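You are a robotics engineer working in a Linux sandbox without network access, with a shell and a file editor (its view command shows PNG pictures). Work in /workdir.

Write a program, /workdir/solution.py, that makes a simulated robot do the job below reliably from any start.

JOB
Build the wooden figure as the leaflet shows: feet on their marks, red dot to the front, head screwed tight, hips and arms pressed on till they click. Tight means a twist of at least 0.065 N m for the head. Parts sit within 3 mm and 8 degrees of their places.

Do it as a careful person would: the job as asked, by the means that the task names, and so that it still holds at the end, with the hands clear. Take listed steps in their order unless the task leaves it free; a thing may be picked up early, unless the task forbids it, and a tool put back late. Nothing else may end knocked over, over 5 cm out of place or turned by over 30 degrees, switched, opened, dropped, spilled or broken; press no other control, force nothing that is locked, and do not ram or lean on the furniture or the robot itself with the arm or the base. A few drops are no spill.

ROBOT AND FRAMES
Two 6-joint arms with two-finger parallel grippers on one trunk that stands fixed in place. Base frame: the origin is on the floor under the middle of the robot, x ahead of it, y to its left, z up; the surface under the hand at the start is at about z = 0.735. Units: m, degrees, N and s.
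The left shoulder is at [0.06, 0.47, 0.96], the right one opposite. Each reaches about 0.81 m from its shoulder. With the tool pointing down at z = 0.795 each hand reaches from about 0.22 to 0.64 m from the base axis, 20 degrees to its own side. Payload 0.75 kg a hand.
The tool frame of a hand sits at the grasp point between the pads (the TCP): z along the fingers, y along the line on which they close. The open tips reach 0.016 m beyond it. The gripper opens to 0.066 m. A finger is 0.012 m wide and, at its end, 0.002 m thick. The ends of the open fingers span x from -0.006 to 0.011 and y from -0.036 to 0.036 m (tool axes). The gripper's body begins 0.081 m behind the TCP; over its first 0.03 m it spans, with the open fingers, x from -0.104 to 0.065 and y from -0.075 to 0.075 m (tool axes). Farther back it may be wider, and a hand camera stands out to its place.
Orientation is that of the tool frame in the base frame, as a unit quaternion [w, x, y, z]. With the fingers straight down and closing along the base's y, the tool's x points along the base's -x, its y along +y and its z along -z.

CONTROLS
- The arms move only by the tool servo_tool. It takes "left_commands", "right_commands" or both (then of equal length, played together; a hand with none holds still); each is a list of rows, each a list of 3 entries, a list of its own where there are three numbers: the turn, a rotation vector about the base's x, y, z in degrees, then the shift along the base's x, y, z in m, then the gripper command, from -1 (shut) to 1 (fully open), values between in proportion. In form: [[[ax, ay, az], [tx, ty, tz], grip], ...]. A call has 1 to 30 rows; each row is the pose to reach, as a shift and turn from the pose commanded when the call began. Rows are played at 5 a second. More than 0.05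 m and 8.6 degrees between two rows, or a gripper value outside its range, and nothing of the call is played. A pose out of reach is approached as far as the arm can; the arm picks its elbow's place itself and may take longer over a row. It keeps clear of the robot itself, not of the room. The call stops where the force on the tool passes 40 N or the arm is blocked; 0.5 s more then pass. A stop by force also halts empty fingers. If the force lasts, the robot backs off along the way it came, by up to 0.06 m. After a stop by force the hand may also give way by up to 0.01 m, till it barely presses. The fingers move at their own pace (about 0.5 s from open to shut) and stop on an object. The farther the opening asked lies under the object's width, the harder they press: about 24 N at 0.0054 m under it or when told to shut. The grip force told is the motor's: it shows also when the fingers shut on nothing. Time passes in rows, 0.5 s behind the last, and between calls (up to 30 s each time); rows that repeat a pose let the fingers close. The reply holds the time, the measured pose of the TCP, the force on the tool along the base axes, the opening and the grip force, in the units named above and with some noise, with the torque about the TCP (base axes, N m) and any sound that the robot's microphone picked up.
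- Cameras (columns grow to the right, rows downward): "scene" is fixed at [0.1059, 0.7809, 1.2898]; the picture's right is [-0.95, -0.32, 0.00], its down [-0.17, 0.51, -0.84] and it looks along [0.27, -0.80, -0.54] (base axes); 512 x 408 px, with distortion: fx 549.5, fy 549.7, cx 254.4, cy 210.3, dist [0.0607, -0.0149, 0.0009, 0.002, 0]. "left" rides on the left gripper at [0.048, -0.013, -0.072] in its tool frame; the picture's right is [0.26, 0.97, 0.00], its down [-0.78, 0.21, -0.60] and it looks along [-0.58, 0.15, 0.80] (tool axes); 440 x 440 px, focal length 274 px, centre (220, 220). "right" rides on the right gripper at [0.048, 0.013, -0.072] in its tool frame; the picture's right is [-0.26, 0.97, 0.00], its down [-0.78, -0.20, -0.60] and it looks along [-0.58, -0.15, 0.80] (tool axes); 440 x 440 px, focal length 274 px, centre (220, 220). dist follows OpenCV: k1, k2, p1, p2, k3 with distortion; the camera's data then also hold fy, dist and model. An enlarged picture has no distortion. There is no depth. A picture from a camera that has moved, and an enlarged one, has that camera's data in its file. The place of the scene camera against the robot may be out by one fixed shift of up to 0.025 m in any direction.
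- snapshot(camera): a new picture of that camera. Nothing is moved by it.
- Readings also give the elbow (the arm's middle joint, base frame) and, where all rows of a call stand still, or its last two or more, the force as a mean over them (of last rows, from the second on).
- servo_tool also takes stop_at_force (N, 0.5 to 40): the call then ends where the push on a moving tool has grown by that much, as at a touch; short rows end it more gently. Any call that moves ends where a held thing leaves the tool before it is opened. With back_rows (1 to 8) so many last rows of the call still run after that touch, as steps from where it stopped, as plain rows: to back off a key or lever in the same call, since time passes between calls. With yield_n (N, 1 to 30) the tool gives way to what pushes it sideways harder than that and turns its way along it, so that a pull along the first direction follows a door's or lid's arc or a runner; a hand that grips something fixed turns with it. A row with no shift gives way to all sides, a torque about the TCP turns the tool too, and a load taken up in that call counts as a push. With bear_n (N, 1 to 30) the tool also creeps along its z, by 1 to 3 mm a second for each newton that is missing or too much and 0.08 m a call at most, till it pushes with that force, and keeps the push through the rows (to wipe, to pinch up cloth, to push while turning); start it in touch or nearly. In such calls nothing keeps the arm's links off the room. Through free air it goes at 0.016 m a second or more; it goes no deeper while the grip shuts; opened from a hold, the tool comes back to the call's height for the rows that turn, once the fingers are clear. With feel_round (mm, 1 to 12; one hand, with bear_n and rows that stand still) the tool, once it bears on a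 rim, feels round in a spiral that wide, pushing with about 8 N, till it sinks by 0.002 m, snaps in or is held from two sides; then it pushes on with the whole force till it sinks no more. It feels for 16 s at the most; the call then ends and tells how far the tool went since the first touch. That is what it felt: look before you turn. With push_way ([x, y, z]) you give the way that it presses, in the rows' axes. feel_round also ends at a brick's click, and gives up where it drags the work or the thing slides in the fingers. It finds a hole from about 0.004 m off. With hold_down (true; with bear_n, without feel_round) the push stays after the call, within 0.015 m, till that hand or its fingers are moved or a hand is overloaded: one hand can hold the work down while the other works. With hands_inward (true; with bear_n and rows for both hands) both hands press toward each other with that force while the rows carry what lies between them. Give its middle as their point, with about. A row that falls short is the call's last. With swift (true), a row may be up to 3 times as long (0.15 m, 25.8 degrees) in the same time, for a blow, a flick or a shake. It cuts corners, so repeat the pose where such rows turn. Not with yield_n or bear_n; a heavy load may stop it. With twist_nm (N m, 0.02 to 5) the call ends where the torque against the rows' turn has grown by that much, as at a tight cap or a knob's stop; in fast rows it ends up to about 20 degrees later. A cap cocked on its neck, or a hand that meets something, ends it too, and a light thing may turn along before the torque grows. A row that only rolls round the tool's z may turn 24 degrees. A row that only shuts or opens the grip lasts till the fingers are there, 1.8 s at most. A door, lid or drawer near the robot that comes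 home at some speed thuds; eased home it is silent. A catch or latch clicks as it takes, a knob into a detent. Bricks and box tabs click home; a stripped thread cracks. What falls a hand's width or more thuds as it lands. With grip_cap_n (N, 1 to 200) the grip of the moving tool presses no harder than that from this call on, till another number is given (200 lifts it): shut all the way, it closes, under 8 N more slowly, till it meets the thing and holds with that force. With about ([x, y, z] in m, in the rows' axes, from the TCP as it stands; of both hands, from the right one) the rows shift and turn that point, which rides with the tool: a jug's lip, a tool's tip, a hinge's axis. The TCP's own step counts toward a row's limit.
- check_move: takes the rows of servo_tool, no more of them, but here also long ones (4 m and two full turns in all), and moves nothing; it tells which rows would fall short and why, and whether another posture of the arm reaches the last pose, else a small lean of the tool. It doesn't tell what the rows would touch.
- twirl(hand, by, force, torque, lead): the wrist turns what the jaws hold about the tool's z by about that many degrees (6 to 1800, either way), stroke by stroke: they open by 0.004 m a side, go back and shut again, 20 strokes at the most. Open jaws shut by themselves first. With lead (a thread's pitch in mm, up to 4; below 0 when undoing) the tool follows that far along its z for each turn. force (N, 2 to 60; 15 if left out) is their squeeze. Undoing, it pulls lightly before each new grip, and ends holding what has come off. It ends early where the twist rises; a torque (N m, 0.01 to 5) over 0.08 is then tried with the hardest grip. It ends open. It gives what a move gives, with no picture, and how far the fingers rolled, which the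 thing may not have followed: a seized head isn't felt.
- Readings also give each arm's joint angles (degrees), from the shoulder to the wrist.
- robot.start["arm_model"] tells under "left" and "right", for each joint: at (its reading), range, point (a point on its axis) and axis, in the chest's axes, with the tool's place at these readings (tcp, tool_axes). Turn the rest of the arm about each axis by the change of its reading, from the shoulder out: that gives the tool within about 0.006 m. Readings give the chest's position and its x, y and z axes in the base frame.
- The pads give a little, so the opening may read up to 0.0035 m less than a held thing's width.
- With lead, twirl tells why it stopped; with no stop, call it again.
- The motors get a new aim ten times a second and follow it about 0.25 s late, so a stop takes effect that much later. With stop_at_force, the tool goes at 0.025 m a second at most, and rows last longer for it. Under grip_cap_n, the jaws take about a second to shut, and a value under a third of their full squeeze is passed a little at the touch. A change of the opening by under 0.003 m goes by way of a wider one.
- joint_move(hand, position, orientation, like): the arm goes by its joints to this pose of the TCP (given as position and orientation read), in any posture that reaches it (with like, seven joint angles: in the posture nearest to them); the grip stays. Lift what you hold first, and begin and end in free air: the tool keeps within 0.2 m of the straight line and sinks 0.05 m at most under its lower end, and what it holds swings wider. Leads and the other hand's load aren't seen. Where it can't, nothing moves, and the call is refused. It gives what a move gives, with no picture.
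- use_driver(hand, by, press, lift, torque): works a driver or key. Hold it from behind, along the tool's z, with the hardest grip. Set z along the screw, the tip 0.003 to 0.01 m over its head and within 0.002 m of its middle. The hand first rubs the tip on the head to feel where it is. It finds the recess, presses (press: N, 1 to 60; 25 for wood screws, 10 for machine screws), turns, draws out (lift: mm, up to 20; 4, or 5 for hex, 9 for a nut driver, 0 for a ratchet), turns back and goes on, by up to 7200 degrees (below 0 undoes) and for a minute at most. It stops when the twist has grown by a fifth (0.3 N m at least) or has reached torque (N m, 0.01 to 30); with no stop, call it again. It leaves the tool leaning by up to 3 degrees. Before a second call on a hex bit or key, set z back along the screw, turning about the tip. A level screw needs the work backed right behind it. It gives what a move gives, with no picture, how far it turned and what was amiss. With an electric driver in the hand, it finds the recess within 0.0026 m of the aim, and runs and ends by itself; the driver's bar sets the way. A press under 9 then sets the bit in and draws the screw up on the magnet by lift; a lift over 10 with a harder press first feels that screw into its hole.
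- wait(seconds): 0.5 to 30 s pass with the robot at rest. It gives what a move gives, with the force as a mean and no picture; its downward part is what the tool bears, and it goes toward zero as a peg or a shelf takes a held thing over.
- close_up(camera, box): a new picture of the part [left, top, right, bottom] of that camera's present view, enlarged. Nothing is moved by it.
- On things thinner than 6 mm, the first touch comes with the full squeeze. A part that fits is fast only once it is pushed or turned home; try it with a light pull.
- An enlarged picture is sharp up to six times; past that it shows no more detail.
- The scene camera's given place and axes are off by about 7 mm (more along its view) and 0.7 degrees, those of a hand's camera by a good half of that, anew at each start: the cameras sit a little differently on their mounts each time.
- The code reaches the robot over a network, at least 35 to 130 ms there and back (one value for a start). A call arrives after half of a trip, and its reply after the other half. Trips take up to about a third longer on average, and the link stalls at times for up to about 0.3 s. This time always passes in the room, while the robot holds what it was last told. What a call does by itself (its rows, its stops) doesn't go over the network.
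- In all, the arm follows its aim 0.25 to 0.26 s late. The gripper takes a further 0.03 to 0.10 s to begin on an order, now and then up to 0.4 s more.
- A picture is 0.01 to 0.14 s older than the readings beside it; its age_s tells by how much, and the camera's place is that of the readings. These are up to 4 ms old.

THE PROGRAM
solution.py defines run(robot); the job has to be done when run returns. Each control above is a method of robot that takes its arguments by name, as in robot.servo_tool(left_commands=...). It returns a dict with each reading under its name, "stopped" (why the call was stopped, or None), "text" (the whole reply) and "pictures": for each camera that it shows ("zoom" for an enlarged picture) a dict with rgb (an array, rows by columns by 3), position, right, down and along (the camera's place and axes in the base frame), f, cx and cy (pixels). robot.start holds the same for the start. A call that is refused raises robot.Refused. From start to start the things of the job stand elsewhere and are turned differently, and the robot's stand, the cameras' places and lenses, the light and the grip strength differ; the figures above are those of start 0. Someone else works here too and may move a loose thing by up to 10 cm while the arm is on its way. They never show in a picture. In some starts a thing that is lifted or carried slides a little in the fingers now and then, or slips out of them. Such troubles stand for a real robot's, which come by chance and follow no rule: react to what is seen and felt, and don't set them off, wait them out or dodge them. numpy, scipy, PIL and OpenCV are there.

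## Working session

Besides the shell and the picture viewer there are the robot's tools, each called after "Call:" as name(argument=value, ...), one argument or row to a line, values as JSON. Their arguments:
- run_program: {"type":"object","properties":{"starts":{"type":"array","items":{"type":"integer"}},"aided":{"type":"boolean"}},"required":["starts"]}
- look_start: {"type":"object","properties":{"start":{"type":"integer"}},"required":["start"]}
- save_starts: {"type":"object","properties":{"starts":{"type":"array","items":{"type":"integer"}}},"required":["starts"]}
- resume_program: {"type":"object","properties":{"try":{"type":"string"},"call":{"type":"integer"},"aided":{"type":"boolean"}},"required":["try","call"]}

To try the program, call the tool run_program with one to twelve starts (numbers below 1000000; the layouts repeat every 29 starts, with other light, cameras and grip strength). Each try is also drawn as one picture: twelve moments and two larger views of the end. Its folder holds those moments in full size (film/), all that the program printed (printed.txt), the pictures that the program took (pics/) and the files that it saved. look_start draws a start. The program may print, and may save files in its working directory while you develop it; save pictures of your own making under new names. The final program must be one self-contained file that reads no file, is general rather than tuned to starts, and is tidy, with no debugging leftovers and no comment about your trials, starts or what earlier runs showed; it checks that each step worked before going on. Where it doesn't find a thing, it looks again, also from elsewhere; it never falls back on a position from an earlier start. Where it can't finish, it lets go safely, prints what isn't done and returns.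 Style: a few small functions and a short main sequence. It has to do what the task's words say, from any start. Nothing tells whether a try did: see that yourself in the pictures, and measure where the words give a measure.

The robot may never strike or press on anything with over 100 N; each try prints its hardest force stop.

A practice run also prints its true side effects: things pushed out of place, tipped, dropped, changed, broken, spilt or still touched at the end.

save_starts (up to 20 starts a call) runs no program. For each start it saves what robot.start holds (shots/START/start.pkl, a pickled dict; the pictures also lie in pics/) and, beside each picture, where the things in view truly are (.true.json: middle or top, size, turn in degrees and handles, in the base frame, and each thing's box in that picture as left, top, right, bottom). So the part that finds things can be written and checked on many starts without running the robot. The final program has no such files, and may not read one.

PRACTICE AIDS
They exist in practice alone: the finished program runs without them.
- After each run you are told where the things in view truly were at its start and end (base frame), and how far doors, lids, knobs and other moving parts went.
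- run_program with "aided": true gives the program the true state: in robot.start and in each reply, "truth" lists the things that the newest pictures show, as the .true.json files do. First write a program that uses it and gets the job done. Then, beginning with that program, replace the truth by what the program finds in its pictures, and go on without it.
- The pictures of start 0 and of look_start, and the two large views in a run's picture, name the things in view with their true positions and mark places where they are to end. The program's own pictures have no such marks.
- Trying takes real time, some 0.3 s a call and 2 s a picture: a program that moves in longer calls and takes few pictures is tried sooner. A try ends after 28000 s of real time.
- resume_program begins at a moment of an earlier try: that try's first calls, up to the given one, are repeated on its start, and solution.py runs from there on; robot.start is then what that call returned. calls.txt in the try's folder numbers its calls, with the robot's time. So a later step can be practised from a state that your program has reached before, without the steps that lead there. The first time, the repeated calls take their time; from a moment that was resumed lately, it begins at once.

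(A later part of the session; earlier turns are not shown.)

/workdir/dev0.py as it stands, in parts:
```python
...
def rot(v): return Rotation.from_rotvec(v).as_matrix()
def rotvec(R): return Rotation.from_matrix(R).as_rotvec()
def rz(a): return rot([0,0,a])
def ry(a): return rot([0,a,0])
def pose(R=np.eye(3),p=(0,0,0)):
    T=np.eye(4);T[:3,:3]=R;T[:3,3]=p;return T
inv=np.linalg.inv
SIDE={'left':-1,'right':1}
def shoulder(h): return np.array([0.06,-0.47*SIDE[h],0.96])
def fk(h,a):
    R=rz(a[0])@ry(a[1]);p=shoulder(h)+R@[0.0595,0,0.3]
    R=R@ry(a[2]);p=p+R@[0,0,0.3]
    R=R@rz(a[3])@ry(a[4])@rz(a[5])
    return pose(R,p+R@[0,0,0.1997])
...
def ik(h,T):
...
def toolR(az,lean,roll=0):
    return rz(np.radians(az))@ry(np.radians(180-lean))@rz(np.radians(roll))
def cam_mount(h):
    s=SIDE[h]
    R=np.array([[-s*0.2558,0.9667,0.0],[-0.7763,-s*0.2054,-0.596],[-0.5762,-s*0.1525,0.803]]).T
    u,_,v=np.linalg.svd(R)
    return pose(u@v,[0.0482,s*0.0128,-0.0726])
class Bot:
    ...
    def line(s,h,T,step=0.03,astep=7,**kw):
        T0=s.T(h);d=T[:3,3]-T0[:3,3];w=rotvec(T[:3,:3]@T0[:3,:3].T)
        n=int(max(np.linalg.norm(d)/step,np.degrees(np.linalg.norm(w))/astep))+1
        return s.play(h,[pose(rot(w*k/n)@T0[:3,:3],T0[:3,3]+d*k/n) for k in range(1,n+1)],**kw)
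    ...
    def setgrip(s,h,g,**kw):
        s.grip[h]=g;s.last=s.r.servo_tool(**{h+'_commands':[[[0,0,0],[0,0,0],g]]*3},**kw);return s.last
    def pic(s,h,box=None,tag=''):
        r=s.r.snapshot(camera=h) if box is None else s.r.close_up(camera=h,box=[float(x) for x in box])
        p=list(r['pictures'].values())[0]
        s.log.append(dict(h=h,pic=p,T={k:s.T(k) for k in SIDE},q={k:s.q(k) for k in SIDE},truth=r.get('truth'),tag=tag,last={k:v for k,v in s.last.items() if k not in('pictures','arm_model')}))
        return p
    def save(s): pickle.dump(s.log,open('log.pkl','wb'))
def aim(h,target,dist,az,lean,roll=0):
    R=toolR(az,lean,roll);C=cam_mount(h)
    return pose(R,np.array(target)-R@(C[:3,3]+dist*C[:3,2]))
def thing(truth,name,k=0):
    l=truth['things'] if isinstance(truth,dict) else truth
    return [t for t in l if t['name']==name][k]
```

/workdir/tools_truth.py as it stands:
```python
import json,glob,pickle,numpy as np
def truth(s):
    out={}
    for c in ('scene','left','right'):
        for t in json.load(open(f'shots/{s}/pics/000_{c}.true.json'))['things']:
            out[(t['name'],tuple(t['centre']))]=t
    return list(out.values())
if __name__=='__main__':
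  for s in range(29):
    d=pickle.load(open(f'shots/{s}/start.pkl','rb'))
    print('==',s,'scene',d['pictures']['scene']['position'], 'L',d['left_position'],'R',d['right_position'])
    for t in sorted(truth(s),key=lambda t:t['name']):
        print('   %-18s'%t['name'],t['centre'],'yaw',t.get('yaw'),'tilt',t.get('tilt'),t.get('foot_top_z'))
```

```bash
cd /workdir; cat > tmp/basefit.py <<'E'
import sys; sys.path.insert(0,'/workdir')
from dev0 import *
import cv2, json
from scipy.optimize import least_squares
from scipy.ndimage import map_coordinates, gaussian_filter1d
def camT(p): return pose(np.array([p['right'],p['down'],p['along']]).T,p['position'])
def proj(p,T,X):
    Y=(X-T[:3,3])@T[:3,:3]; return Y[:,:2]/Y[:,2:]*p['f']+[p['cx']-.5,p['cy']-.5]
def stadium(L,W,n=40):
    t=(np.arange(n)+.5)/n; r=W/2; a=L-W; per=2*a+2*np.pi*r; return t
def marks(g):
    # base frame: +y front ; origin on top of disc centre
    out=[];tan=[]
    for sx in(-1,1):
        for a in np.linspace(0,np.pi,9)[1:-1]:
            for e,y in((1,g['y1']),(-1,g['y0'])):
                out.append([sx*g['dx']+g['r']*np.cos(a),y+e*g['r']*np.sin(a)*g['k'],0]);tan.append([-np.sin(a),e*np.cos(a),0])
        for t in np.linspace(0,1,6):
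            for e in(-1,1):
                out.append([sx*g['dx']+e*g['r'],g['y0']+t*(g['y1']-g['y0']),0]);tan.append([0,1,0])
    return np.array(out),np.array(tan)
def feats(g,c):
    X,Tn=marks(g);kind=[0]*len(X)
    a=np.linspace(0,2*np.pi,72,endpoint=False);n=np.c_[np.cos(a),np.sin(a),0*a]
    P=n*(g['R']-g['fil'])-[0,0,g['fil']];v=c-P;v/=np.linalg.norm(v,axis=1)[:,None]
    vr=(v*n).sum(1);vz=v[:,2];m=np.hypot(vr,vz)
    P=P+g['fil']*(n*(vz/m)[:,None]+np.outer(-vr/m,[0,0,1]))
    X=np.vstack([X,P]);Tn=np.vstack([Tn,np.c_[-n[:,1],n[:,0],0*a]]);kind+=[1 if x<0.0 else -1 for x in vr]
    for sx in(-1,1):
        ax=np.array([sx*g['rx'],g['ry'],0]);s=np.cross([0,0,1],c-ax);s/=np.linalg.norm(s)
        for e in(-1,1):
            for z in np.linspace(0.01,0.12,14):
                X=np.vstack([X,ax+e*s*g['rr']+[0,0,z]]);Tn=np.vstack([Tn,[0,0,e]]);kind.append(2)
    return X,Tn,np.array(kind)
def search(p,u,n,kind,L):
    s=np.arange(-L,L+.01,.5);pts=u[:,None]+s[None,:,None]*n[:,None]
    im=p['im'];v=np.stack([map_coordinates(im[...,k],[pts[...,1],pts[...,0]],order=1,mode='nearest') for k in range(3)],-1)
    g=v.mean(-1);ridge=gaussian_filter1d(g,2,axis=1)-gaussian_filter1d(g,8,axis=1)
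    d=gaussian_filter1d(v,1.5,axis=1,order=1)
    sc=np.where((kind==0)[:,None],ridge,np.where((kind==1)[:,None],np.abs(d[...,2]-d[...,0]),np.linalg.norm(d,axis=2)))
    k=np.clip((sc*np.exp(-.5*(s/L)**2)).argmax(1),1,len(s)-2);i=np.arange(len(k))
    a,b,c=sc[i,k-1],sc[i,k],sc[i,k+1];off=np.clip(.5*(a-c)/np.minimum(a-2*b+c,-1e-6),-1,1)
    ok=(kind>=0)&(b>np.where(kind==0,15,2.5))&(u.min(1)>3)&(u.max(1)<436)
    return u+(s[k]+off*.5)[:,None]*n,ok
def corr(p,T,g,L,use=(0,1,2)):
    X,Tn,kind=feats(g,T[:3,3]);u=proj(p,T,X);t=proj(p,T,X+Tn*1e-4)-u;t/=np.linalg.norm(t,axis=1)[:,None];n=np.c_[-t[:,1],t[:,0]]
    m,ok=search(p,u,n,kind,L);return m,n,ok&np.isin(kind,use)
def D(x): return pose(rot(x[:3]),x[3:])
def resid(p,T,g,c):
    m,n,ok=c;X,_,_=feats(g,T[:3,3]);return ((proj(p,T,X)-m)*n).sum(1)[ok]
def fitcam(p,T,g,init=True):
    if init:
        im=p['im'];gr=im.min(2);th=np.clip(gr-cv2.medianBlur(gr.astype(np.uint8),11),0,60)*(cv2.medianBlur(im[...,0].astype(np.uint8),15)>cv2.medianBlur(im[...,2].astype(np.uint8),15)+12.)
        th=cv2.GaussianBlur(th,(0,0),2);u=proj(p,T,marks(g)[0]);best=(-1,)
        for dx in range(-90,91,2):
            for dy in range(-90,91,2):
                w=np.clip((u+[dx,dy]).astype(int),0,439);sc=th[w[:,1],w[:,0]].sum()
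                if sc>best[0]:best=(sc,dx,dy)
        T=T@pose(rot([best[2]/p['f'],-best[1]/p['f'],0]))
    for L,use in((10,(0,1)),(8,(0,1)),(5,(0,1)),(4,(0,1)),(3,(0,1,2)),(2,(0,1,2)),(2,(0,1,2))):
        c=corr(p,T,g,L,use)
        r=least_squares(lambda x:np.r_[resid(p,D(x)@T,g,c),x[:3]*5,x[3:]*20],np.zeros(6),loss='cauchy',f_scale=L/5,x_scale=[.01]*3+[.001]*3);T=D(r.x)@T
    return T,np.median(np.abs(r.fun))
def baseT(t): return pose(rz(np.radians(t['yaw']+180)),np.array(t['centre'])*[1,1,0]+[0,0,0.751])
if __name__=='__main__':
    L=pickle.load(open('runs/005_start1/log.pkl','rb'))
    g=dict(dx=.013,r=.0102,k=1.,y0=-.0015,y1=.019,R=.062,fil=.002,rx=.013,ry=0.,rr=.002)
    B=baseT(thing(L[0]['truth'],'figure base'))
    for l in L: l['pic']['im']=l['pic']['rgb'].astype(np.float32); l['C']=inv(B)@camT(l['pic'])
    keys=[k for k in g if k!='R']
    for it in range(4):
        for l in L: l['C'],l['e']=fitcam(l['pic'],l['C'],g,it==0)
        good=[l for l in L if l['e']<(1.5 if it==0 else .5)]
        cs=[corr(l['pic'],l['C'],g,4 if it<2 else 2) for l in good]
        def f(x):
            gg=dict(g,**{k:g[k]+v for k,v in zip(keys,x)});xs=x[len(keys):].reshape(-1,6)
            return np.concatenate([resid(l['pic'],D(y)@l['C'],gg,c) for l,y,c in zip(good,xs,cs)])
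        r=least_squares(f,np.zeros(len(keys)+6*len(good)),loss='cauchy',f_scale=.5,x_scale='jac',max_nfev=8)
        for k,v in zip(keys,r.x): g[k]+=v
        print({k:round(float(v),5) for k,v in g.items()},np.round([l['e'] for l in L],2))
    ims=[]
    for l in L:
        C=B@l['C'];T=C@inv(cam_mount(l['h']));M=l['T'][l['h']]
        print(l['h'],np.round(np.degrees(l['q'][l['h']])),np.round((T[:3,3]-M[:3,3])*1000,1),np.round(np.degrees(rotvec(T[:3,:3]@M[:3,:3].T)),1),'tool',np.round((inv(M)@T)[:3,3]*1000,1),np.round(np.degrees(rotvec(M[:3,:3].T@T[:3,:3])),1))
        im=cv2.resize(l['pic']['rgb'][...,::-1],None,fx=1,fy=1).copy()
        for u in proj(l['pic'],l['C'],feats(g,l['C'][:3,3])[0]): cv2.circle(im,tuple(np.round(u).astype(int)),1,(0,255,0),-1)
        ims.append(im)
    cv2.imwrite('tmp/m.png',np.hstack(ims[:4]))
    pickle.dump(g,open('tmp/g.pkl','wb'))
E
time python3 tmp/basefit.py
```

```text
{'dx': 0.01319, 'r': 0.00927, 'k': 0.96955, 'y0': -0.0009, 'y1': 0.01904, 'R': 0.062, 'fil': 0.00412, 'rx': 0.01324, 'ry': -0.00021, 'rr': 0.00181} [0.21 0.32 0.4  0.47 0.34 0.49 0.33 0.41 0.31 0.26 0.23 0.29 0.25 0.49 0.52 0.4  0.37 0.2  0.58 0.22 0.33]
{'dx': 0.01305, 'r': 0.00913, 'k': 0.94248, 'y0': -0.00103, 'y1': 0.01924, 'R': 0.062, 'fil': 0.0061, 'rx': 0.01308, 'ry': -6e-05, 'rr': 0.0018} [0.12 0.16 0.23 0.39 0.22 0.4  0.17 0.15 0.13 0.09 0.15 0.16 0.13 0.18 0.32 0.17 0.24 0.15 0.12 0.1  0.13]
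{'dx': 0.01304, 'r': 0.00912, 'k': 0.93947, 'y0': -0.00106, 'y1': 0.01924, 'R': 0.062, 'fil': 0.00631, 'rx': 0.01305, 'ry': -5e-05, 'rr': 0.00182} [0.11 0.11 0.15 0.26 0.18 0.28 0.09 0.13 0.12 0.09 0.1  0.12 0.14 0.13 0.21 0.14 0.18 0.11 0.12 0.08 0.13]
{'dx': 0.01304, 'r': 0.00912, 'k': 0.9411, 'y0': -0.00104, 'y1': 0.01923, 'R': 0.062, 'fil': 0.00633, 'rx': 0.01305, 'ry': -5e-05, 'rr': 0.00182} [0.13 0.12 0.15 0.23 0.18 0.26 0.09 0.13 0.12 0.1  0.09 0.12 0.14 0.13 0.2  0.15 0.2  0.11 0.11 0.08 0.13]
left [-56.  29.  63.  -2. 107.  -6.] [ -1.9  -2.4 -10.3] [-1.   0.6 -3.7] tool [-4.1 -3.   9.5] [-0.3 -0.4  3.9]
left [-57.   7. 104.  -0.  69.  -7.] [ -2.3  -1.9 -11. ] [-0.6 -0.9 -3.7] tool [ 0. -3. 11.] [-0.3 -1.   3.7]
left [-58.  -0. 131.   6.  29. -13.] [ -1.3  -2.7 -11.1] [-0.1 -2.1 -3.3] tool [ 2.7 -2.7 10.9] [-0.4 -1.4  3.6]
left [ -58.    7.  142.  125.    6. -132.] [ -4.5  -0.6 -12.5] [ 1.3 -1.4 -3. ] tool [ 9.2 -3.8  8.9] [0.1 0.  3.6]
left [-75.  15. 122.  46.  34. -92.] [ -0.8  -2.2 -11.7] [ 1.4 -1.2 -3.4] tool [ 5.8 -2.4 10.2] [ 0.2 -0.6  3.8]
left [-35.   9. 132. -52.  26.  90.] [ -0.3  -0.3 -11.5] [-0.3 -3.2 -2.3] tool [ 5.5 -0.3 10.1] [-1.5 -0.9  3.6]
left [-39.  11.  95.   0.  74.  71.] [ -1.6   0.1 -11.2] [-1.1 -0.8 -3.5] tool [-0.5 -1.5 11.2] [-1.2 -0.8  3.5]
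left [-67.  25.  75.  -0.  80. -78.] [ -0.8  -3.2 -10.7] [-0.1 -0.2 -3.8] tool [ 1.3 -3.1 10.7] [ 0.1 -0.2  3.8]
left [-34.  12.  96.  -7.  53. 139.] [  2.6  -0.3 -10.3] [-0.3 -1.4 -3.4] tool [ 0.7 -2.5 10.3] [-1.2  0.2  3.5]
left [ -63.   21.   79.    5.   61. -135.] [ 2.5 -2.7 -8.3] [ 0.1 -0.7 -3.5] tool [ 0.2 -0.7  9. ] [0.  0.7 3.5]
left [-42.  10.  96.  -6.  44. 172.] [ 3.1 -1.7 -8. ] [ 0.4 -1.7 -3.2] tool [-0.7 -1.6  8.5] [-0.5  0.6  3.5]
left [-57.   7. 104.  -0.  69.  -7.] [ -2.   -2.1 -11.2] [-0.5 -1.1 -3.8] tool [-0.4 -2.8 11.2] [-0.5 -1.   3.8]
right [67. 38. 55. -0. 86. 17.] [-1.4  0.7  0.7] [-0.5 -3.   2.5] tool [ 0.3  1.6 -0.8] [ 2.6 -1.6 -2.5]
right [ 70.  25.  94. -10.  43.  26.] [-5.6  0.8 -0.8] [-0.3 -3.6  3.7] tool [ 3.1  4.8 -0.3] [ 1.4 -2.1 -4.5]
right [ 71.  27. 106. -42.  18.  58.] [-10.3   2.8  -1.9] [-0.3 -3.6  4. ] tool [ 4.8  9.7 -1. ] [ 0.1 -2.1 -5. ]
right [ 80.  41.  76. -33.  53.  78.] [-8.3  5.5  0.5] [-0.7 -4.   3.3] tool [ 4.9  8.  -3.5] [ 0.1 -3.5 -3.9]
right [ 55.  27. 102.  28.  26. -48.] [-5.9 -2.2 -4.9] [ 0.  -3.1  4. ] tool [5.2 5.4 2.6] [ 0.7 -0.6 -5. ]
right [ 54.  38.  53.  -0.  90. -56.] [ 1.3 -0.9  0.9] [-1.1 -2.1  2.3] tool [ 1.3 -0.9 -0.9] [ 1.6  1.8 -2.3]
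right [  50.   36.   57.   -0.   66. -120.] [0.5 0.6 1.3] [-2.3 -2.2  2.5] tool [ 0.6 -1.  -0.9] [-1.4  1.7 -3.5]
right [ 64.  53.  20.  -8.  77. 174.] [-2.9  0.4  4.1] [-1.4 -3.2  0.9] tool [ 1.5 -2.  -4.3] [-2.6  0.1 -2.5]
right [67. 38. 56. -0. 86. 17.] [-0.8  0.5  1.1] [-0.6 -2.8  2.7] tool [ 0.1  0.9 -1.1] [ 2.5 -1.4 -2.7]
real	1m20.274s
user	1m23.343s
sys	0m0.219s
```

View /workdir/tmp/m.png

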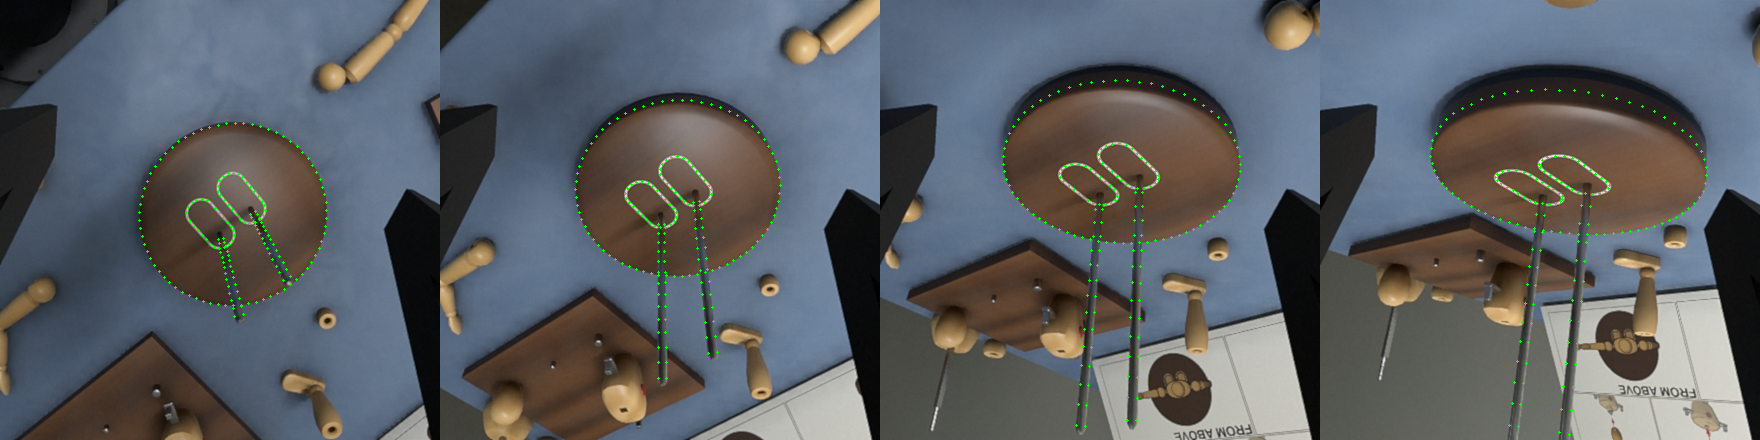

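```bash
cd /workdir; cat > tmp/camposes.py <<'E'
import sys; sys.path.insert(0,'/workdir'); sys.path.insert(0,'/workdir/tmp')
from basefit import *
g=pickle.load(open('tmp/g.pkl','rb'));out={}
for run in sys.argv[2:]:
    L=pickle.load(open(f'{run}/log.pkl','rb'));o=[]
    for l in L:
        B=baseT(thing(l['truth'],'figure base'))
        l['pic']['im']=l['pic']['rgb'].astype(np.float32)
        C,e=fitcam(l['pic'],inv(B)@camT(l['pic']),g)
        o.append(dict(h=l['h'],C=B@C,M=l['T'][l['h']],q=l['q'][l['h']],e=e,B=B,F=l['last'][l['h']+'_contact_force'],Mo=l['last'][l['h']+'_moment']))
    print(run,np.round([x['e'] for x in o],2));out[run]=o
pickle.dump(out,open(sys.argv[1],'wb'))
E
time python3 tmp/camposes.py tmp/cp.pkl runs/005_start1 runs/006_start{0,5,7,8}
cat > tmp/kinfit.py <<'E'
import sys; sys.path.insert(0,'/workdir')
from dev0 import *
from scipy.optimize import least_squares
out=pickle.load(open('tmp/cp.pkl','rb'))
def D(x): return pose(rot(x[:3]),x[3:])
def torques(h,a):
    R=rz(a[0])@ry(a[1]);e=shoulder(h)+R@[0.0595,0,0.3];R2=R@ry(a[2]);w=e+R2@[0,0,.3];T=fk(h,a);g=w+0.08*T[:3,2]
    ms=[((shoulder(h)+e)/2,0.8),((e+w)/2,0.75),(g,0.9)]
    ax=R[:,1];tq=lambda p,ax,ms:sum(np.cross(c-p,[0,0,-9.81*m])@ax for c,m in ms)
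    return np.array([0,tq(shoulder(h),ax,ms),tq(e,ax,ms[1:]),tq(w,R2[:,2],ms[2:]),tq(w,(R2@rz(a[3]))[:,1],ms[2:]),0])
for run,o in out.items():
  for h in ('left','right'):
    s=[x for x in o if x['h']==h and x['e']<0.3]
    for name,mask in (('off+cam',[1]*6+[1]*6+[0]*4+[0]*6),('+base',[1]*12+[0]*4+[1]*6),('+flex+base',[1]*22)):
        sig=np.r_[[.04]*6,[.008]*3,[.004]*3,[.005]*2,[.02]*2,[.0001,.0001,.005,.0005,.0005,.002]]*np.array(mask)
        def res(z):
            x=z*sig;r=[]
            for l in s:
                a=ik(h,l['M']); a=l['q'] if a is None else a
                T=fk(h,a+x[:6]+torques(h,a)*np.r_[0,x[12:16],0])@inv(fk(h,a))@l['M']@cam_mount(h)@D(x[6:12])
                E=inv(T)@l['B']@D(x[16:])@inv(l['B'])@l['C'];P=np.array([0,0,.1])
                r.append(np.r_[np.degrees(rotvec(E[:3,:3])),(E[:3,:3]@P+E[:3,3]-P)*1000])
            return np.array(r)
        r=least_squares(lambda z:np.r_[(res(z)/[.15,.15,.15,.5,.5,.5]).ravel(),z],np.zeros(22));x=r.x*sig
        print(run[5:],h[0],len(s),name.ljust(10),'rms',np.round(np.sqrt((res(r.x)**2).mean(0)),2),*(('off',np.round(np.degrees(x[:6]),1),'cam',np.round(np.degrees(x[6:9]),1),np.round(x[9:12]*1e3,1),'flex',np.round(np.degrees(x[12:16]),2),'bz',np.round(x[21]*1e3,1)) if name[1]=='f' and name[0]=='+' else ()))
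E
python3 tmp/kinfit.py
```

```text
runs/005_start1 [0.13 0.12 0.15 0.23 0.18 0.26 0.09 0.13 0.12 0.09 0.09 0.12 0.14 0.13 0.2  0.16 0.21 0.11 0.11 0.08 0.13]
runs/006_start0 [0.12 0.14 0.26 0.19 0.23 0.11 0.12 0.13 0.21 0.16 0.2  0.11]
runs/006_start5 [0.1  0.13 0.26 0.23 0.26 0.11 0.14 0.16 0.22 0.18 0.27 0.12]
runs/006_start7 [0.1  0.14 0.19 0.15 0.29 0.08 0.11 0.13 0.19 0.13 0.23 0.16]
runs/006_start8 [0.13 0.14 0.23 0.18 0.27 0.13 0.12 0.13 0.19 0.15 0.21 0.12]
005_start1 l 12 off+cam    rms [0.49 0.09 0.13 0.44 1.37 0.3 ]
005_start1 l 12 +base      rms [0.33 0.1  0.15 0.46 0.59 0.32]
005_start1 l 12 +flex+base rms [0.26 0.12 0.16 0.41 0.63 0.28] off [-0.  -0.4  0.6 -0.2 -0.8  3.6] cam [-0.4  0.3  0.4] [-2.1 -3.3  1.7] flex [ 0.   -0.05 -1.18 -0.61] bz 8.9
005_start1 r 9 off+cam    rms [0.55 0.2  0.12 0.38 1.7  0.46]
005_start1 r 9 +base      rms [0.37 0.17 0.11 0.51 0.78 0.52]
005_start1 r 9 +flex+base rms [0.29 0.19 0.09 0.42 0.62 0.42] off [ 1.   1.3 -0.6 -2.9  0.3 -1.6] cam [-0.8  0.3  0.1] [-0.7  2.2 -8.9] flex [-0.1  -0.05 -0.56 -1.58] bz 8.7
006_start0 l 7 off+cam    rms [0.56 0.16 0.23 0.87 1.43 0.69]
006_start0 l 7 +base      rms [0.33 0.15 0.14 0.71 0.6  0.31]
006_start0 l 7 +flex+base rms [0.31 0.11 0.14 0.71 0.68 0.29] off [-2.2 -0.3 -0.4  4.2 -1.   2.3] cam [0.1 0.2 0.3] [-0.5 -3.8 -1.8] flex [ 0.01  0.04 -0.55  0.11] bz 10.1
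006_start0 r 5 off+cam    rms [0.36 0.08 0.17 0.24 0.77 0.23]
006_start0 r 5 +base      rms [0.34 0.06 0.14 0.17 0.6  0.3 ]
006_start0 r 5 +flex+base rms [0.29 0.08 0.14 0.22 0.55 0.29] off [-0.4  1.  -0.1  0.4  1.1 -0.3] cam [-0.4  0.2  0.1] [ 2.3  1.6 -0.7] flex [-0.02 -0.2   0.13 -1.16] bz 3.3
006_start5 l 7 off+cam    rms [0.46 0.16 0.2  0.96 1.7  0.9 ]
006_start5 l 7 +base      rms [0.29 0.19 0.08 0.85 0.94 0.85]
006_start5 l 7 +flex+base rms [0.29 0.2  0.19 0.57 0.74 0.53] off [-2.   1.  -0.1  6.   0.4  0.7] cam [-0.2  0.5  0.4] [-2.   0.9  1.9] flex [-0.03 -0.23 -1.46  0.13] bz 8.2
006_start5 r 5 off+cam    rms [0.31 0.26 0.23 0.35 1.08 0.25]
006_start5 r 5 +base      rms [0.28 0.23 0.19 0.4  0.84 0.28]
006_start5 r 5 +flex+base rms [0.29 0.23 0.2  0.46 0.6  0.31] off [ 0.2  1.6 -1.1 -1.4  2.5  4.1] cam [-0.4  0.1  0.3] [-2.3 -0.4  5.2] flex [-0.05 -0.2   0.31 -0.63] bz 4.1
006_start7 l 7 off+cam    rms [0.52 0.15 0.28 0.7  1.15 0.66]
006_start7 l 7 +base      rms [0.31 0.12 0.08 0.49 0.53 0.33]
006_start7 l 7 +flex+base rms [0.27 0.1  0.08 0.5  0.6  0.31] off [-1.3 -0.5  0.   2.3 -1.8 -4.3] cam [ 0.1  0.1 -0.1] [ 1.1  0.8 -3.6] flex [ 0.    0.1  -0.37 -0.36] bz 8.0
006_start7 r 5 off+cam    rms [0.37 0.1  0.29 0.39 0.69 0.17]
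006_start7 r 5 +base      rms [0.36 0.06 0.19 0.16 0.51 0.13]
006_start7 r 5 +flex+base rms [0.31 0.06 0.19 0.27 0.44 0.14] off [-0.3  0.5  0.4  0.6  0.2 -0.9] cam [-0.8  0.1  0.1] [-5.2 -1.6  1. ] flex [-0.02 -0.14 -0.63 -1.08] bz 5.7
006_start8 l 7 off+cam    rms [2.68 1.69 1.11 1.38 3.49 1.83]
006_start8 l 7 +base      rms [2.68 1.57 1.   1.49 2.82 1.86]
006_start8 l 7 +flex+base rms [1.39 1.28 0.77 1.71 4.34 1.55] off [-0.3 -1.4 -0.5 -1.3 -2.1 -3.1] cam [-0.3  0.7  0.4] [-2.9  7.6 -5.9] flex [  0.03   0.41  -1.32 -15.39] bz 27.4
006_start8 r 5 off+cam    rms [0.19 0.21 0.18 0.7  0.33 0.23]
006_start8 r 5 +base      rms [0.16 0.15 0.1  0.45 0.16 0.23]
006_start8 r 5 +flex+base rms [0.16 0.14 0.09 0.46 0.15 0.23] off [-0.4 -0.4  0.6  1.1 -0.5 -0.4] cam [-0.9  0.2  0. ] [ 3.6 -0.7 -1.1] flex [ 0.02 -0.04  0.3  -0.29] bz 5.2
real	0m20.609s
user	0m20.628s
sys	0m0.136s
```

```bash
cd /workdir; cat > tmp/t2.py <<'E'
import sys; sys.path.insert(0,'/workdir'); sys.path.insert(0,'/workdir/tmp')
from basefit import *
out=pickle.load(open('tmp/cp.pkl','rb'));L=pickle.load(open('runs/005_start1/log.pkl','rb'));o=out['runs/005_start1']
def rectify(p,C,origin,ex,ez,xr,zr,res=0.0001):
    xs=np.arange(*xr,res);zs=np.arange(zr[1],zr[0],-res)
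    X=origin+xs[None,:,None]*ex+zs[:,None,None]*ez
    u=proj(p,C,X.reshape(-1,3)).reshape(len(zs),len(xs),2).astype(np.float32)
    return cv2.remap(p['rgb'][...,::-1],u[...,0],u[...,1],cv2.INTER_CUBIC)
ims=[]
for k in (2,13):
    C=inv(o[k]['B'])@o[k]['C'];ax=np.array([0.013,0,0]);s=np.cross([0,0,1],C[:3,3]-ax);s/=np.linalg.norm(s)
    im=rectify(L[k]['pic'],C,ax,s,np.array([0,0,1.]),(-.02,.02),(0.1,.14))
    for z in range(0,40,5): cv2.line(im,(0,z*10),(60,z*10),(0,255,0));cv2.putText(im,str(140-z),(60,z*10+4),0,.4,(0,255,0))
    ims.append(im)
for k in (3,14):
    C=inv(o[k]['B'])@o[k]['C'];d=C[:3,3]*[1,1,0];d/=np.linalg.norm(d);s=np.cross([0,0,1],d)
    im=rectify(L[k]['pic'],C,d*.062,s,np.array([0,0,1.]),(-.02,.02),(-.03,.01));im=cv2.convertScaleAbs(im,alpha=3)
    for z in range(0,40,5): cv2.line(im,(0,z*10),(60,z*10),(0,255,0));cv2.putText(im,str(10-z),(60,z*10+4),0,.4,(0,255,0))
    ims.append(im)
cv2.imwrite('tmp/m.png',np.hstack([i[:400,:400] for i in ims]))
E
python3 tmp/t2.py
```

```text
(no output)
```

View /workdir/tmp/m.png

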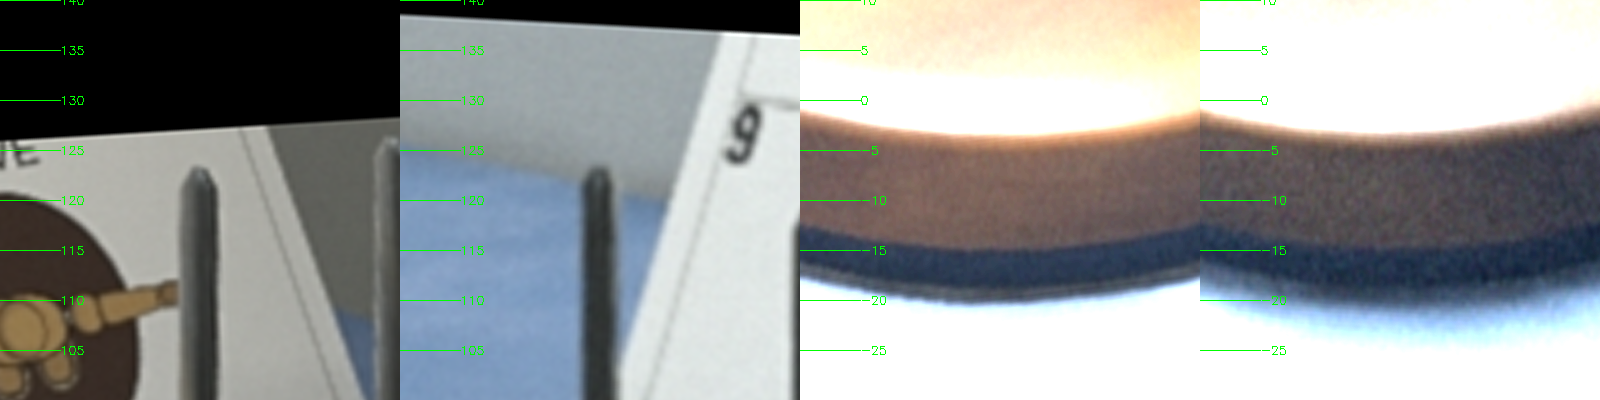

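```bash
cd /workdir; cat > tmp/t3.py <<'E'
import sys; sys.path.insert(0,'/workdir'); sys.path.insert(0,'/workdir/tmp')
from basefit import *
out=pickle.load(open('tmp/cp.pkl','rb'));L=pickle.load(open('runs/005_start1/log.pkl','rb'));o=out['runs/005_start1']
# dark hole centres
for name,P in (('neck',[0.465,0.09,0.746]),('shin',[0.5,0.044,0.791]),('shin2',[0.25,0.01,0.791]),('thigh',[0.244,0.182,0.791]),('chest',[0.463,-0.043,0.789])):
    P=np.array(P)
    if name.startswith('shin'):
        y=np.radians(-58 if name=='shin' else 39);P=P+rz(y)@[0,0.009,0]
    A=np.zeros((3,3));b=np.zeros(3);n=0;rays=[]
    for l,x in zip(L,o):
        p=l['pic'];C=x['C'].copy();C[2,3]+=0.003
        u=proj(p,C,P[None])[0]
        if u.min()<20 or u.max()>420 or C[2,2]>-.7: continue
        x0,y0=(u-16).astype(int);im=p['rgb'][y0:y0+33,x0:x0+33,0].astype(np.float32)
        bh=cv2.GaussianBlur(cv2.morphologyEx(im,cv2.MORPH_BLACKHAT,cv2.getStructuringElement(2,(11,11))),(0,0),1.5)
        if bh.max()<60: continue
        j,i=np.unravel_index(bh.argmax(),bh.shape);d=x['C'][:3,:3]@[(x0+i+.5-p['cx'])/p['f'],(y0+j+.5-p['cy'])/p['f'],1];d/=np.linalg.norm(d)
        rays.append((x['C'][:3,3],d))
    if len(rays)<2: continue
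    r=least_squares(lambda X:np.concatenate([np.cross(X-c,d) for c,d in rays]),P,loss='cauchy',f_scale=.0005)
    print(name,len(rays),P,r.x,np.median(abs(r.fun)), np.linalg.norm(P[:2]-[.361,.087]),np.linalg.norm(r.x[:2]-[.361,.087]))
E
python3 tmp/t3.py
```

```text
neck 12 [0.465 0.09  0.746] [0.4658 0.0896 0.7409] 0.00013373932092139006 0.1040432602334241 0.10484827157626593
shin 3 [0.5076 0.0488 0.791 ] [0.5039 0.0474 0.7959] 0.00014389630761338368 0.15153434866744528 0.14832100406985518
shin2 4 [0.2443 0.017  0.791 ] [0.2454 0.0173 0.7867] 6.975137168655984e-05 0.13605608343156952 0.13493898702499793
thigh 3 [0.244 0.182 0.791] [0.2443 0.1826 0.7859] 8.531126576399872e-05 0.15071164520368024 0.15080636837666916
chest 4 [ 0.463 -0.043  0.789] [ 0.4625 -0.0434  0.7859] 0.00027884606667814924 0.1652392205258788 0.16524675371924408
```

```bash
cd /workdir; cat >> dev0.py <<'E'
OFF1={'left':np.radians([0,-.4,.6,-.2,-.8,3.6]),'right':np.radians([1,1.3,-.6,-2.9,.3,-1.6])}
def cmd(h,T,off=OFF1):
    a=ik(h,T)
    if a is None: raise ValueError(f'no ik {h} {T[:3,3]}')
    return fk(h,a-off[h])
def zoombox(b,h,P,half,off=OFF1):
    C=fk(h,ik(h,b.T(h))+off[h])@cam_mount(h);Y=inv(C)@np.r_[P,1];u=220+273.9*Y[:2]/Y[2];r=max(273.9*half/Y[2],36.7)
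    u=np.clip(u,r,440-r)
    return [u[0]-r,u[1]-r,u[0]+r,u[1]+r]
E
cat > solution.py <<'E'
import sys,os; sys.path.insert(0,'/workdir')
from dev0 import *
def go(b,h,T,n=1,swing=False):
    C=cmd(h,T)
    (b.swing if swing else b.line)(h,C)
    for i in range(n): b.line(h,C)
def up(T,d): return pose(T[:3,:3],T[:3,3]+[0,0,d])
def run(robot):
    b=Bot(robot);tr=robot.start['truth']
    P=np.array([0.36,0.0,0.99])
    for h,o,items in (('left','right',[('shin',[0.2443,0.017,0.783],-51,0,0.028),('thigh',[0.244,0.182,0.779],-50,0,.025),('neck',[0.465,0.09,0.753],-45,0,0.0),('hang',None,0,0,0.0)]),
                      ('right','left',[('chest',[0.463,-0.043,0.787],157-180+0,0,.02),('head',[0.424,-0.137,0.778],45,0,0.012),('hips',[0.456,-0.18,0.762],0,0,-0.02),('waist',[0.515,-0.192,0.753],100,0,0),('wave',None,0,0,0.0)])):
        so=SIDE[o];sh=SIDE[h]
        go(b,o,pose(toolR(50*so,20),[0.3,-0.3*so,1.0]),0,True)
        obs=aim(o,P,0.23,70*so,50)
        for name,p,az,lean,dz in items:
            if p is None:
                t=thing(tr,'hanging arm' if h=='left' else 'waving arm')
                G=aim(h,t['centre'],0.2,50*sh,-25); go(b,h,G,0,True);b.pic(h,zoombox(b,h,t['centre'],0.065),name+'_top')
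                G=aim(h,t['centre'],0.2,50*sh,20); go(b,h,G,0,True);b.pic(h,zoombox(b,h,t['centre'],0.065),name+'_obl')
                continue
            if name=='hips':
                G=pose(toolR(0,40),[0.456,-0.18,0.752])
                G=pose(toolR(0,0),[0.456,-0.18,0.82]);dz=0.035
            else: G=pose(toolR(az,lean),p)
            go(b,h,pose(G[:3,:3],[*G[:2,3],0.95]),0,True)
            go(b,h,up(G,0.04),1);b.pic(h,[110,110,330,330],name+'_pre')
            go(b,h,G,1);b.setgrip(h,-1);print(name,b.last[h+'_grip_width'],b.last[h+'_gripper_force'])
            b.pic(h,[110,110,330,330],name+'_held')
            go(b,h,pose(G[:3,:3],[*G[:2,3],0.97]),0)
            for k,(a,l) in enumerate(((70*sh,0),(70*sh-45*sh,0),(-20*sh,0),(70*sh,70))):
                R=toolR(a,l);go(b,h,pose(R,P-R[:,2]*dz),0,True)
                if k==0: go(b,o,obs,1,True)
                b.pic(o,zoombox(b,o,P,0.06 if name=='hips' and k<3 else 0.042 if name in('chest','shin','thigh') else 0.02),f'{name}_{k}')
                if name in('shin','chest') and k in(0,2): b.pic(o,None,'gripper')
            go(b,o,pose(toolR(50*so,20),[0.3,-0.3*so,1.0]),0,True)
            go(b,h,pose(G[:3,:3],[*G[:2,3],0.97]),0,True);go(b,h,up(G,0.02),1);go(b,h,G,0);b.setgrip(h,1)
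            go(b,h,pose(G[:3,:3],[*G[:2,3],0.95]),0)
            b.save()
        go(b,h,pose(toolR(50*sh,20),[0.3,-0.3*sh,1.0]),0,True)
        for g in (1,0.5,0,-0.5,-1):
            b.setgrip(h,g);b.pic(h,None,'fingers');b.pic(h,[70,70,370,370],'fingersz')
        b.setgrip(h,1)
    b.save()
E
python3 - <<'E'
import sys; sys.path.insert(0,'/workdir')
from dev0 import *
for h,p,az in(('left',[0.465,0.09,0.753],-45),('right',[0.463,-0.043,0.787],-23),('right',[0.515,-0.192,0.753],100),('right',[0.456,-0.18,0.82],0),('right',[0.463,-0.043,0.97],-23),('left',[0.465,0.09,0.97],-45),('left',[.36,0,1.02],20),('right',[.36,0,1.02],-20),('right',[.36,0,1.03],70)):
    print(ik(h,pose(toolR(az,0),p)))
E
```

```text
[-0.7536  0.9814  1.0177 -0.      1.1425  0.0318]
[ 0.8143  1.087   0.6858 -0.      1.3688  1.2157]
[ 0.5485  0.8993  1.1849  0.      1.0573 -1.1969]
[ 0.6321  0.6447  1.4281 -0.      1.0689  0.6321]
None
[-0.7536  0.8148  0.598  -0.      1.7287  0.0318]
None
None
None
```

```bash
cd /workdir; python3 - <<'E'
s=open('solution.py').read()
s=s.replace("so=SIDE[o];sh=SIDE[h]","so=SIDE[o];sh=SIDE[h];P=np.array([0.3,-0.09*sh,0.95])")
s=s.replace("0.97]","0.9]").replace("0.95]),0","0.91]),0")
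open('solution.py','w').write(s)
E
cat > tmp/fake.py <<'E'
import sys; sys.path.insert(0,'/workdir')
from dev0 import *
from tools_truth import truth
class Fake:
    def __init__(s,n):
        s.start=pickle.load(open(f'/workdir/shots/{n}/start.pkl','rb'));s.start['truth']=truth(n);s.l=dict(s.start);s.t=0
    def servo_tool(s,**k):
        for h in SIDE:
            if h+'_commands' in k:
                w,d,g=k[h+'_commands'][-1];s.t+=len(k[h+'_commands'])*.2+.5
                s.l[h+'_position']=list(np.array(s.l[h+'_position'])+d)
                s.l[h+'_orientation']=list(np.roll((Rotation.from_rotvec(np.radians(w))*Rotation.from_quat(np.roll(s.l[h+'_orientation'],-1))).as_quat(),1))
        return dict(s.l)
    def snapshot(s,**k): s.t+=1;return s.l
    close_up=snapshot
if __name__=='__main__':
    import solution; f=Fake(int(sys.argv[1]));Bot.save=lambda s:0;solution.run(f);print(f.t)
E
python3 tmp/fake.py 1
```

```text
shin 0.066 0.0
thigh 0.066 0.0
neck 0.066 0.0Traceback (most recent call last):
  File "/workdir/tmp/fake.py", line 17, in <module>
    import solution; f=Fake(int(sys.argv[1]));Bot.save=lambda s:0;solution.run(f);print(f.t)
                                                                  ~~~~~~~~~~~~^^^
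  File "/workdir/solution.py", line 26, in run
    go(b,h,pose(G[:3,:3],[*G[:2,3],0.91]),0,True)
    ~~^^^^^^^^^^^^^^^^^^^^^^^^^^^^^^^^^^^^^^^^^^^
  File "/workdir/solution.py", line 4, in go
    C=cmd(h,T)
  File "/workdir/dev0.py", line 85, in cmd
    if a is None: raise ValueError(f'no ik {h} {T[:3,3]}')
                  ^^^^^^^^^^^^^^^^^^^^^^^^^^^^^^^^^^^^^^^^
ValueError: no ik right [ 0.463 -0.043  0.91 ]
```

```bash
cd /workdir; sed -i 's/0\.91\]),0/0.87]),0/g; s/,0\.9\]/,0.87]/g' solution.py; python3 tmp/fake.py 1 2>&1 | tail -8
```

```text
shin 0.066 0.0
thigh 0.066 0.0
neck 0.066 0.0
chest 0.066 0.1
head 0.066 0.1
hips 0.066 0.1
waist 0.066 0.1
512.8999999999996
```

```bash
cd /workdir; python3 - <<'E'
s=open('solution.py').read()
s=s.replace("            go(b,h,pose(G[:3,:3],[*G[:2,3],0.87]),0,True)\n            go(b,h,up(G,0.04)","            if name=='neck': go(b,h,pose(toolR(-45,0),[.42,.2,.92]),0,True)\n            go(b,h,pose(G[:3,:3],[*G[:2,3],0.87]),0,True)\n            go(b,h,up(G,0.04)")
s=s.replace("            go(b,h,pose(G[:3,:3],[*G[:2,3],0.87]),0,True);go","            if name=='hips': G[:2,3]=[.26,-.17]\n            go(b,h,pose(G[:3,:3],[*G[:2,3],0.87]),0,True);go")
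open('solution.py','w').write(s)
E
python3 tmp/fake.py 1 2>&1 | tail -1
```

```text
516.2999999999997
```

Call:
run_program(
  starts=[1],
  aided=true,
)

```text
start 1: the program ran to its end; ended at 492 s after 255 calls; force stops 0; side effects: none; picture: runs/007_start1/film.png
truly, at the start (base frame, m): figure base middle [0.361, 0.087, 0.807], turned -90.0 degrees; shin with foot middle [0.25, 0.01, 0.763], turned 39.0 degrees; thigh middle [0.498, 0.183, 0.744], turned -170.0 degrees; shin with foot middle [0.5, 0.044, 0.763], turned -58.0 degrees; thigh middle [0.244, 0.182, 0.763], turned 180.0 degrees; waist ball middle [0.515, -0.192, 0.742], turned 179.0 degrees; chest piece middle [0.463, -0.043, 0.768], turned 157.0 degrees; neck middle [0.465, 0.09, 0.74], turned -36.0 degrees; hips with spine middle [0.456, -0.18, 0.786], turned 180.0 degrees; head middle [0.424, -0.137, 0.764], turned -90.0 degrees; hanging arm middle [0.325, 0.236, 0.742], turned -158.0 degrees; waving arm middle [0.333, -0.082, 0.742], turned -96.0 degrees; leg parts board middle [0.46, 0.266, 0.751], turned -99.0 degrees; trunk parts board middle [0.46, -0.087, 0.749], turned -90.0 degrees; leaflet middle [0.679, 0.087, 0.868], turned -86.0 degrees; yellow t-shirt middle [0.452, 0.469, 0.761], its own corners (two of the hem, then the upper outer ends) [[0.47, 0.461, 0.736], [0.436, 0.519, 0.736], [0.414, 0.556, 0.74], [0.519, 0.396, 0.736]], the middle of its top edge [0.452, 0.584, 0.736], 24% lying open
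truly, at the end (base frame, m): figure base middle [0.343, 0.113, 0.807], turned -61.0 degrees; shin with foot middle [0.25, 0.008, 0.763], turned 40.0 degrees; thigh middle [0.498, 0.183, 0.744], turned -170.0 degrees; shin with foot middle [0.5, 0.044, 0.763], turned -58.0 degrees; thigh middle [0.242, 0.184, 0.763], turned -180.0 degrees; waist ball middle [0.515, -0.194, 0.742], turned 177.0 degrees; chest piece middle [0.479, 0.0, 0.753], turned 179.0 degrees; neck middle [0.462, 0.093, 0.74], turned -34.0 degrees; hips with spine middle [0.26, -0.166, 0.786], turned -180.0 degrees; head middle [0.423, -0.128, 0.764], turned -89.0 degrees; waving arm middle [0.333, -0.082, 0.742], turned -96.0 degrees; leg parts board middle [0.46, 0.266, 0.751], turned -99.0 degrees; trunk parts board middle [0.456, -0.09, 0.749], turned -92.0 degrees
shin 0.0151 32.6
thigh 0.0202 32.2
neck 0.0127 32.4
chest 0.0 24.0
head 0.0229 32.2
hips 0.0038 32.1
waist 0.0218 32.2
```

```bash
cd /workdir; cat > showlog.py <<'E'
import sys,pickle,re,cv2,numpy as np
def show(ims,cols=4,scale=1,out='/workdir/tmp/m.png'):
    ims=[cv2.resize(i,None,fx=scale,fy=scale,interpolation=cv2.INTER_AREA) if scale!=1 else i for i in ims]
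    h=max(i.shape[0] for i in ims);w=max(i.shape[1] for i in ims);cols=min(cols,len(ims))
    o=np.zeros((h*((len(ims)+cols-1)//cols),w*cols,3),np.uint8)
    for k,i in enumerate(ims): o[k//cols*h:k//cols*h+i.shape[0],k%cols*w:k%cols*w+i.shape[1]]=i
    cv2.imwrite(out,o[...,::-1])
if __name__=='__main__':
    L=pickle.load(open(sys.argv[1]+'/log.pkl','rb'));ims=[]
    for k,l in enumerate(L):
        if re.fullmatch(sys.argv[2],l['tag']):
            im=l['pic']['rgb'][::-1,::-1].copy();cv2.putText(im,f"{k} {l['tag']}",(5,18),0,.6,(255,255,0),1);ims.append(im)
    show(ims,int(sys.argv[3]),float(sys.argv[4]))
E
python3 showlog.py runs/007_start1 '(shin|thigh|neck|head|hips|waist)_[023]' 6 0.7
```

```text
(no output)
```

View /workdir/tmp/m.png

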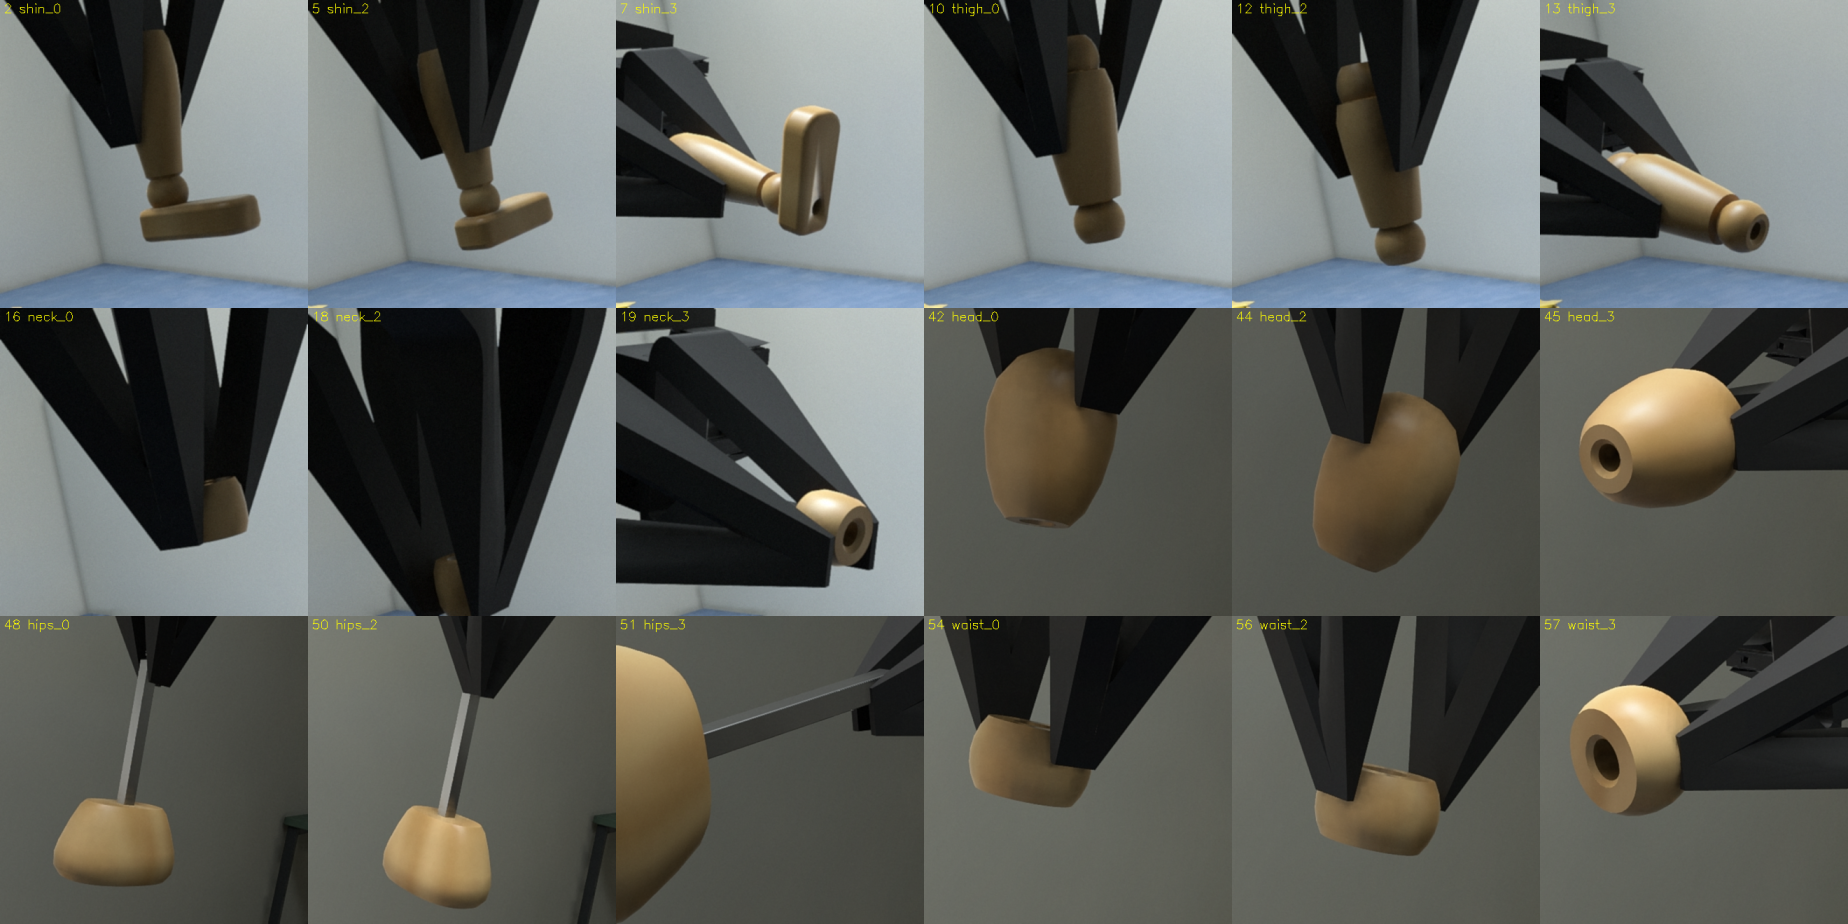

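```bash
cd /workdir; python3 showlog.py runs/007_start1 '(chest_(pre|held)|gripper|hang.*|wave.*|hips_pre|neck_pre|neck_held|shin_held|head_held)' 5 0.85
```

```text
(no output)
```

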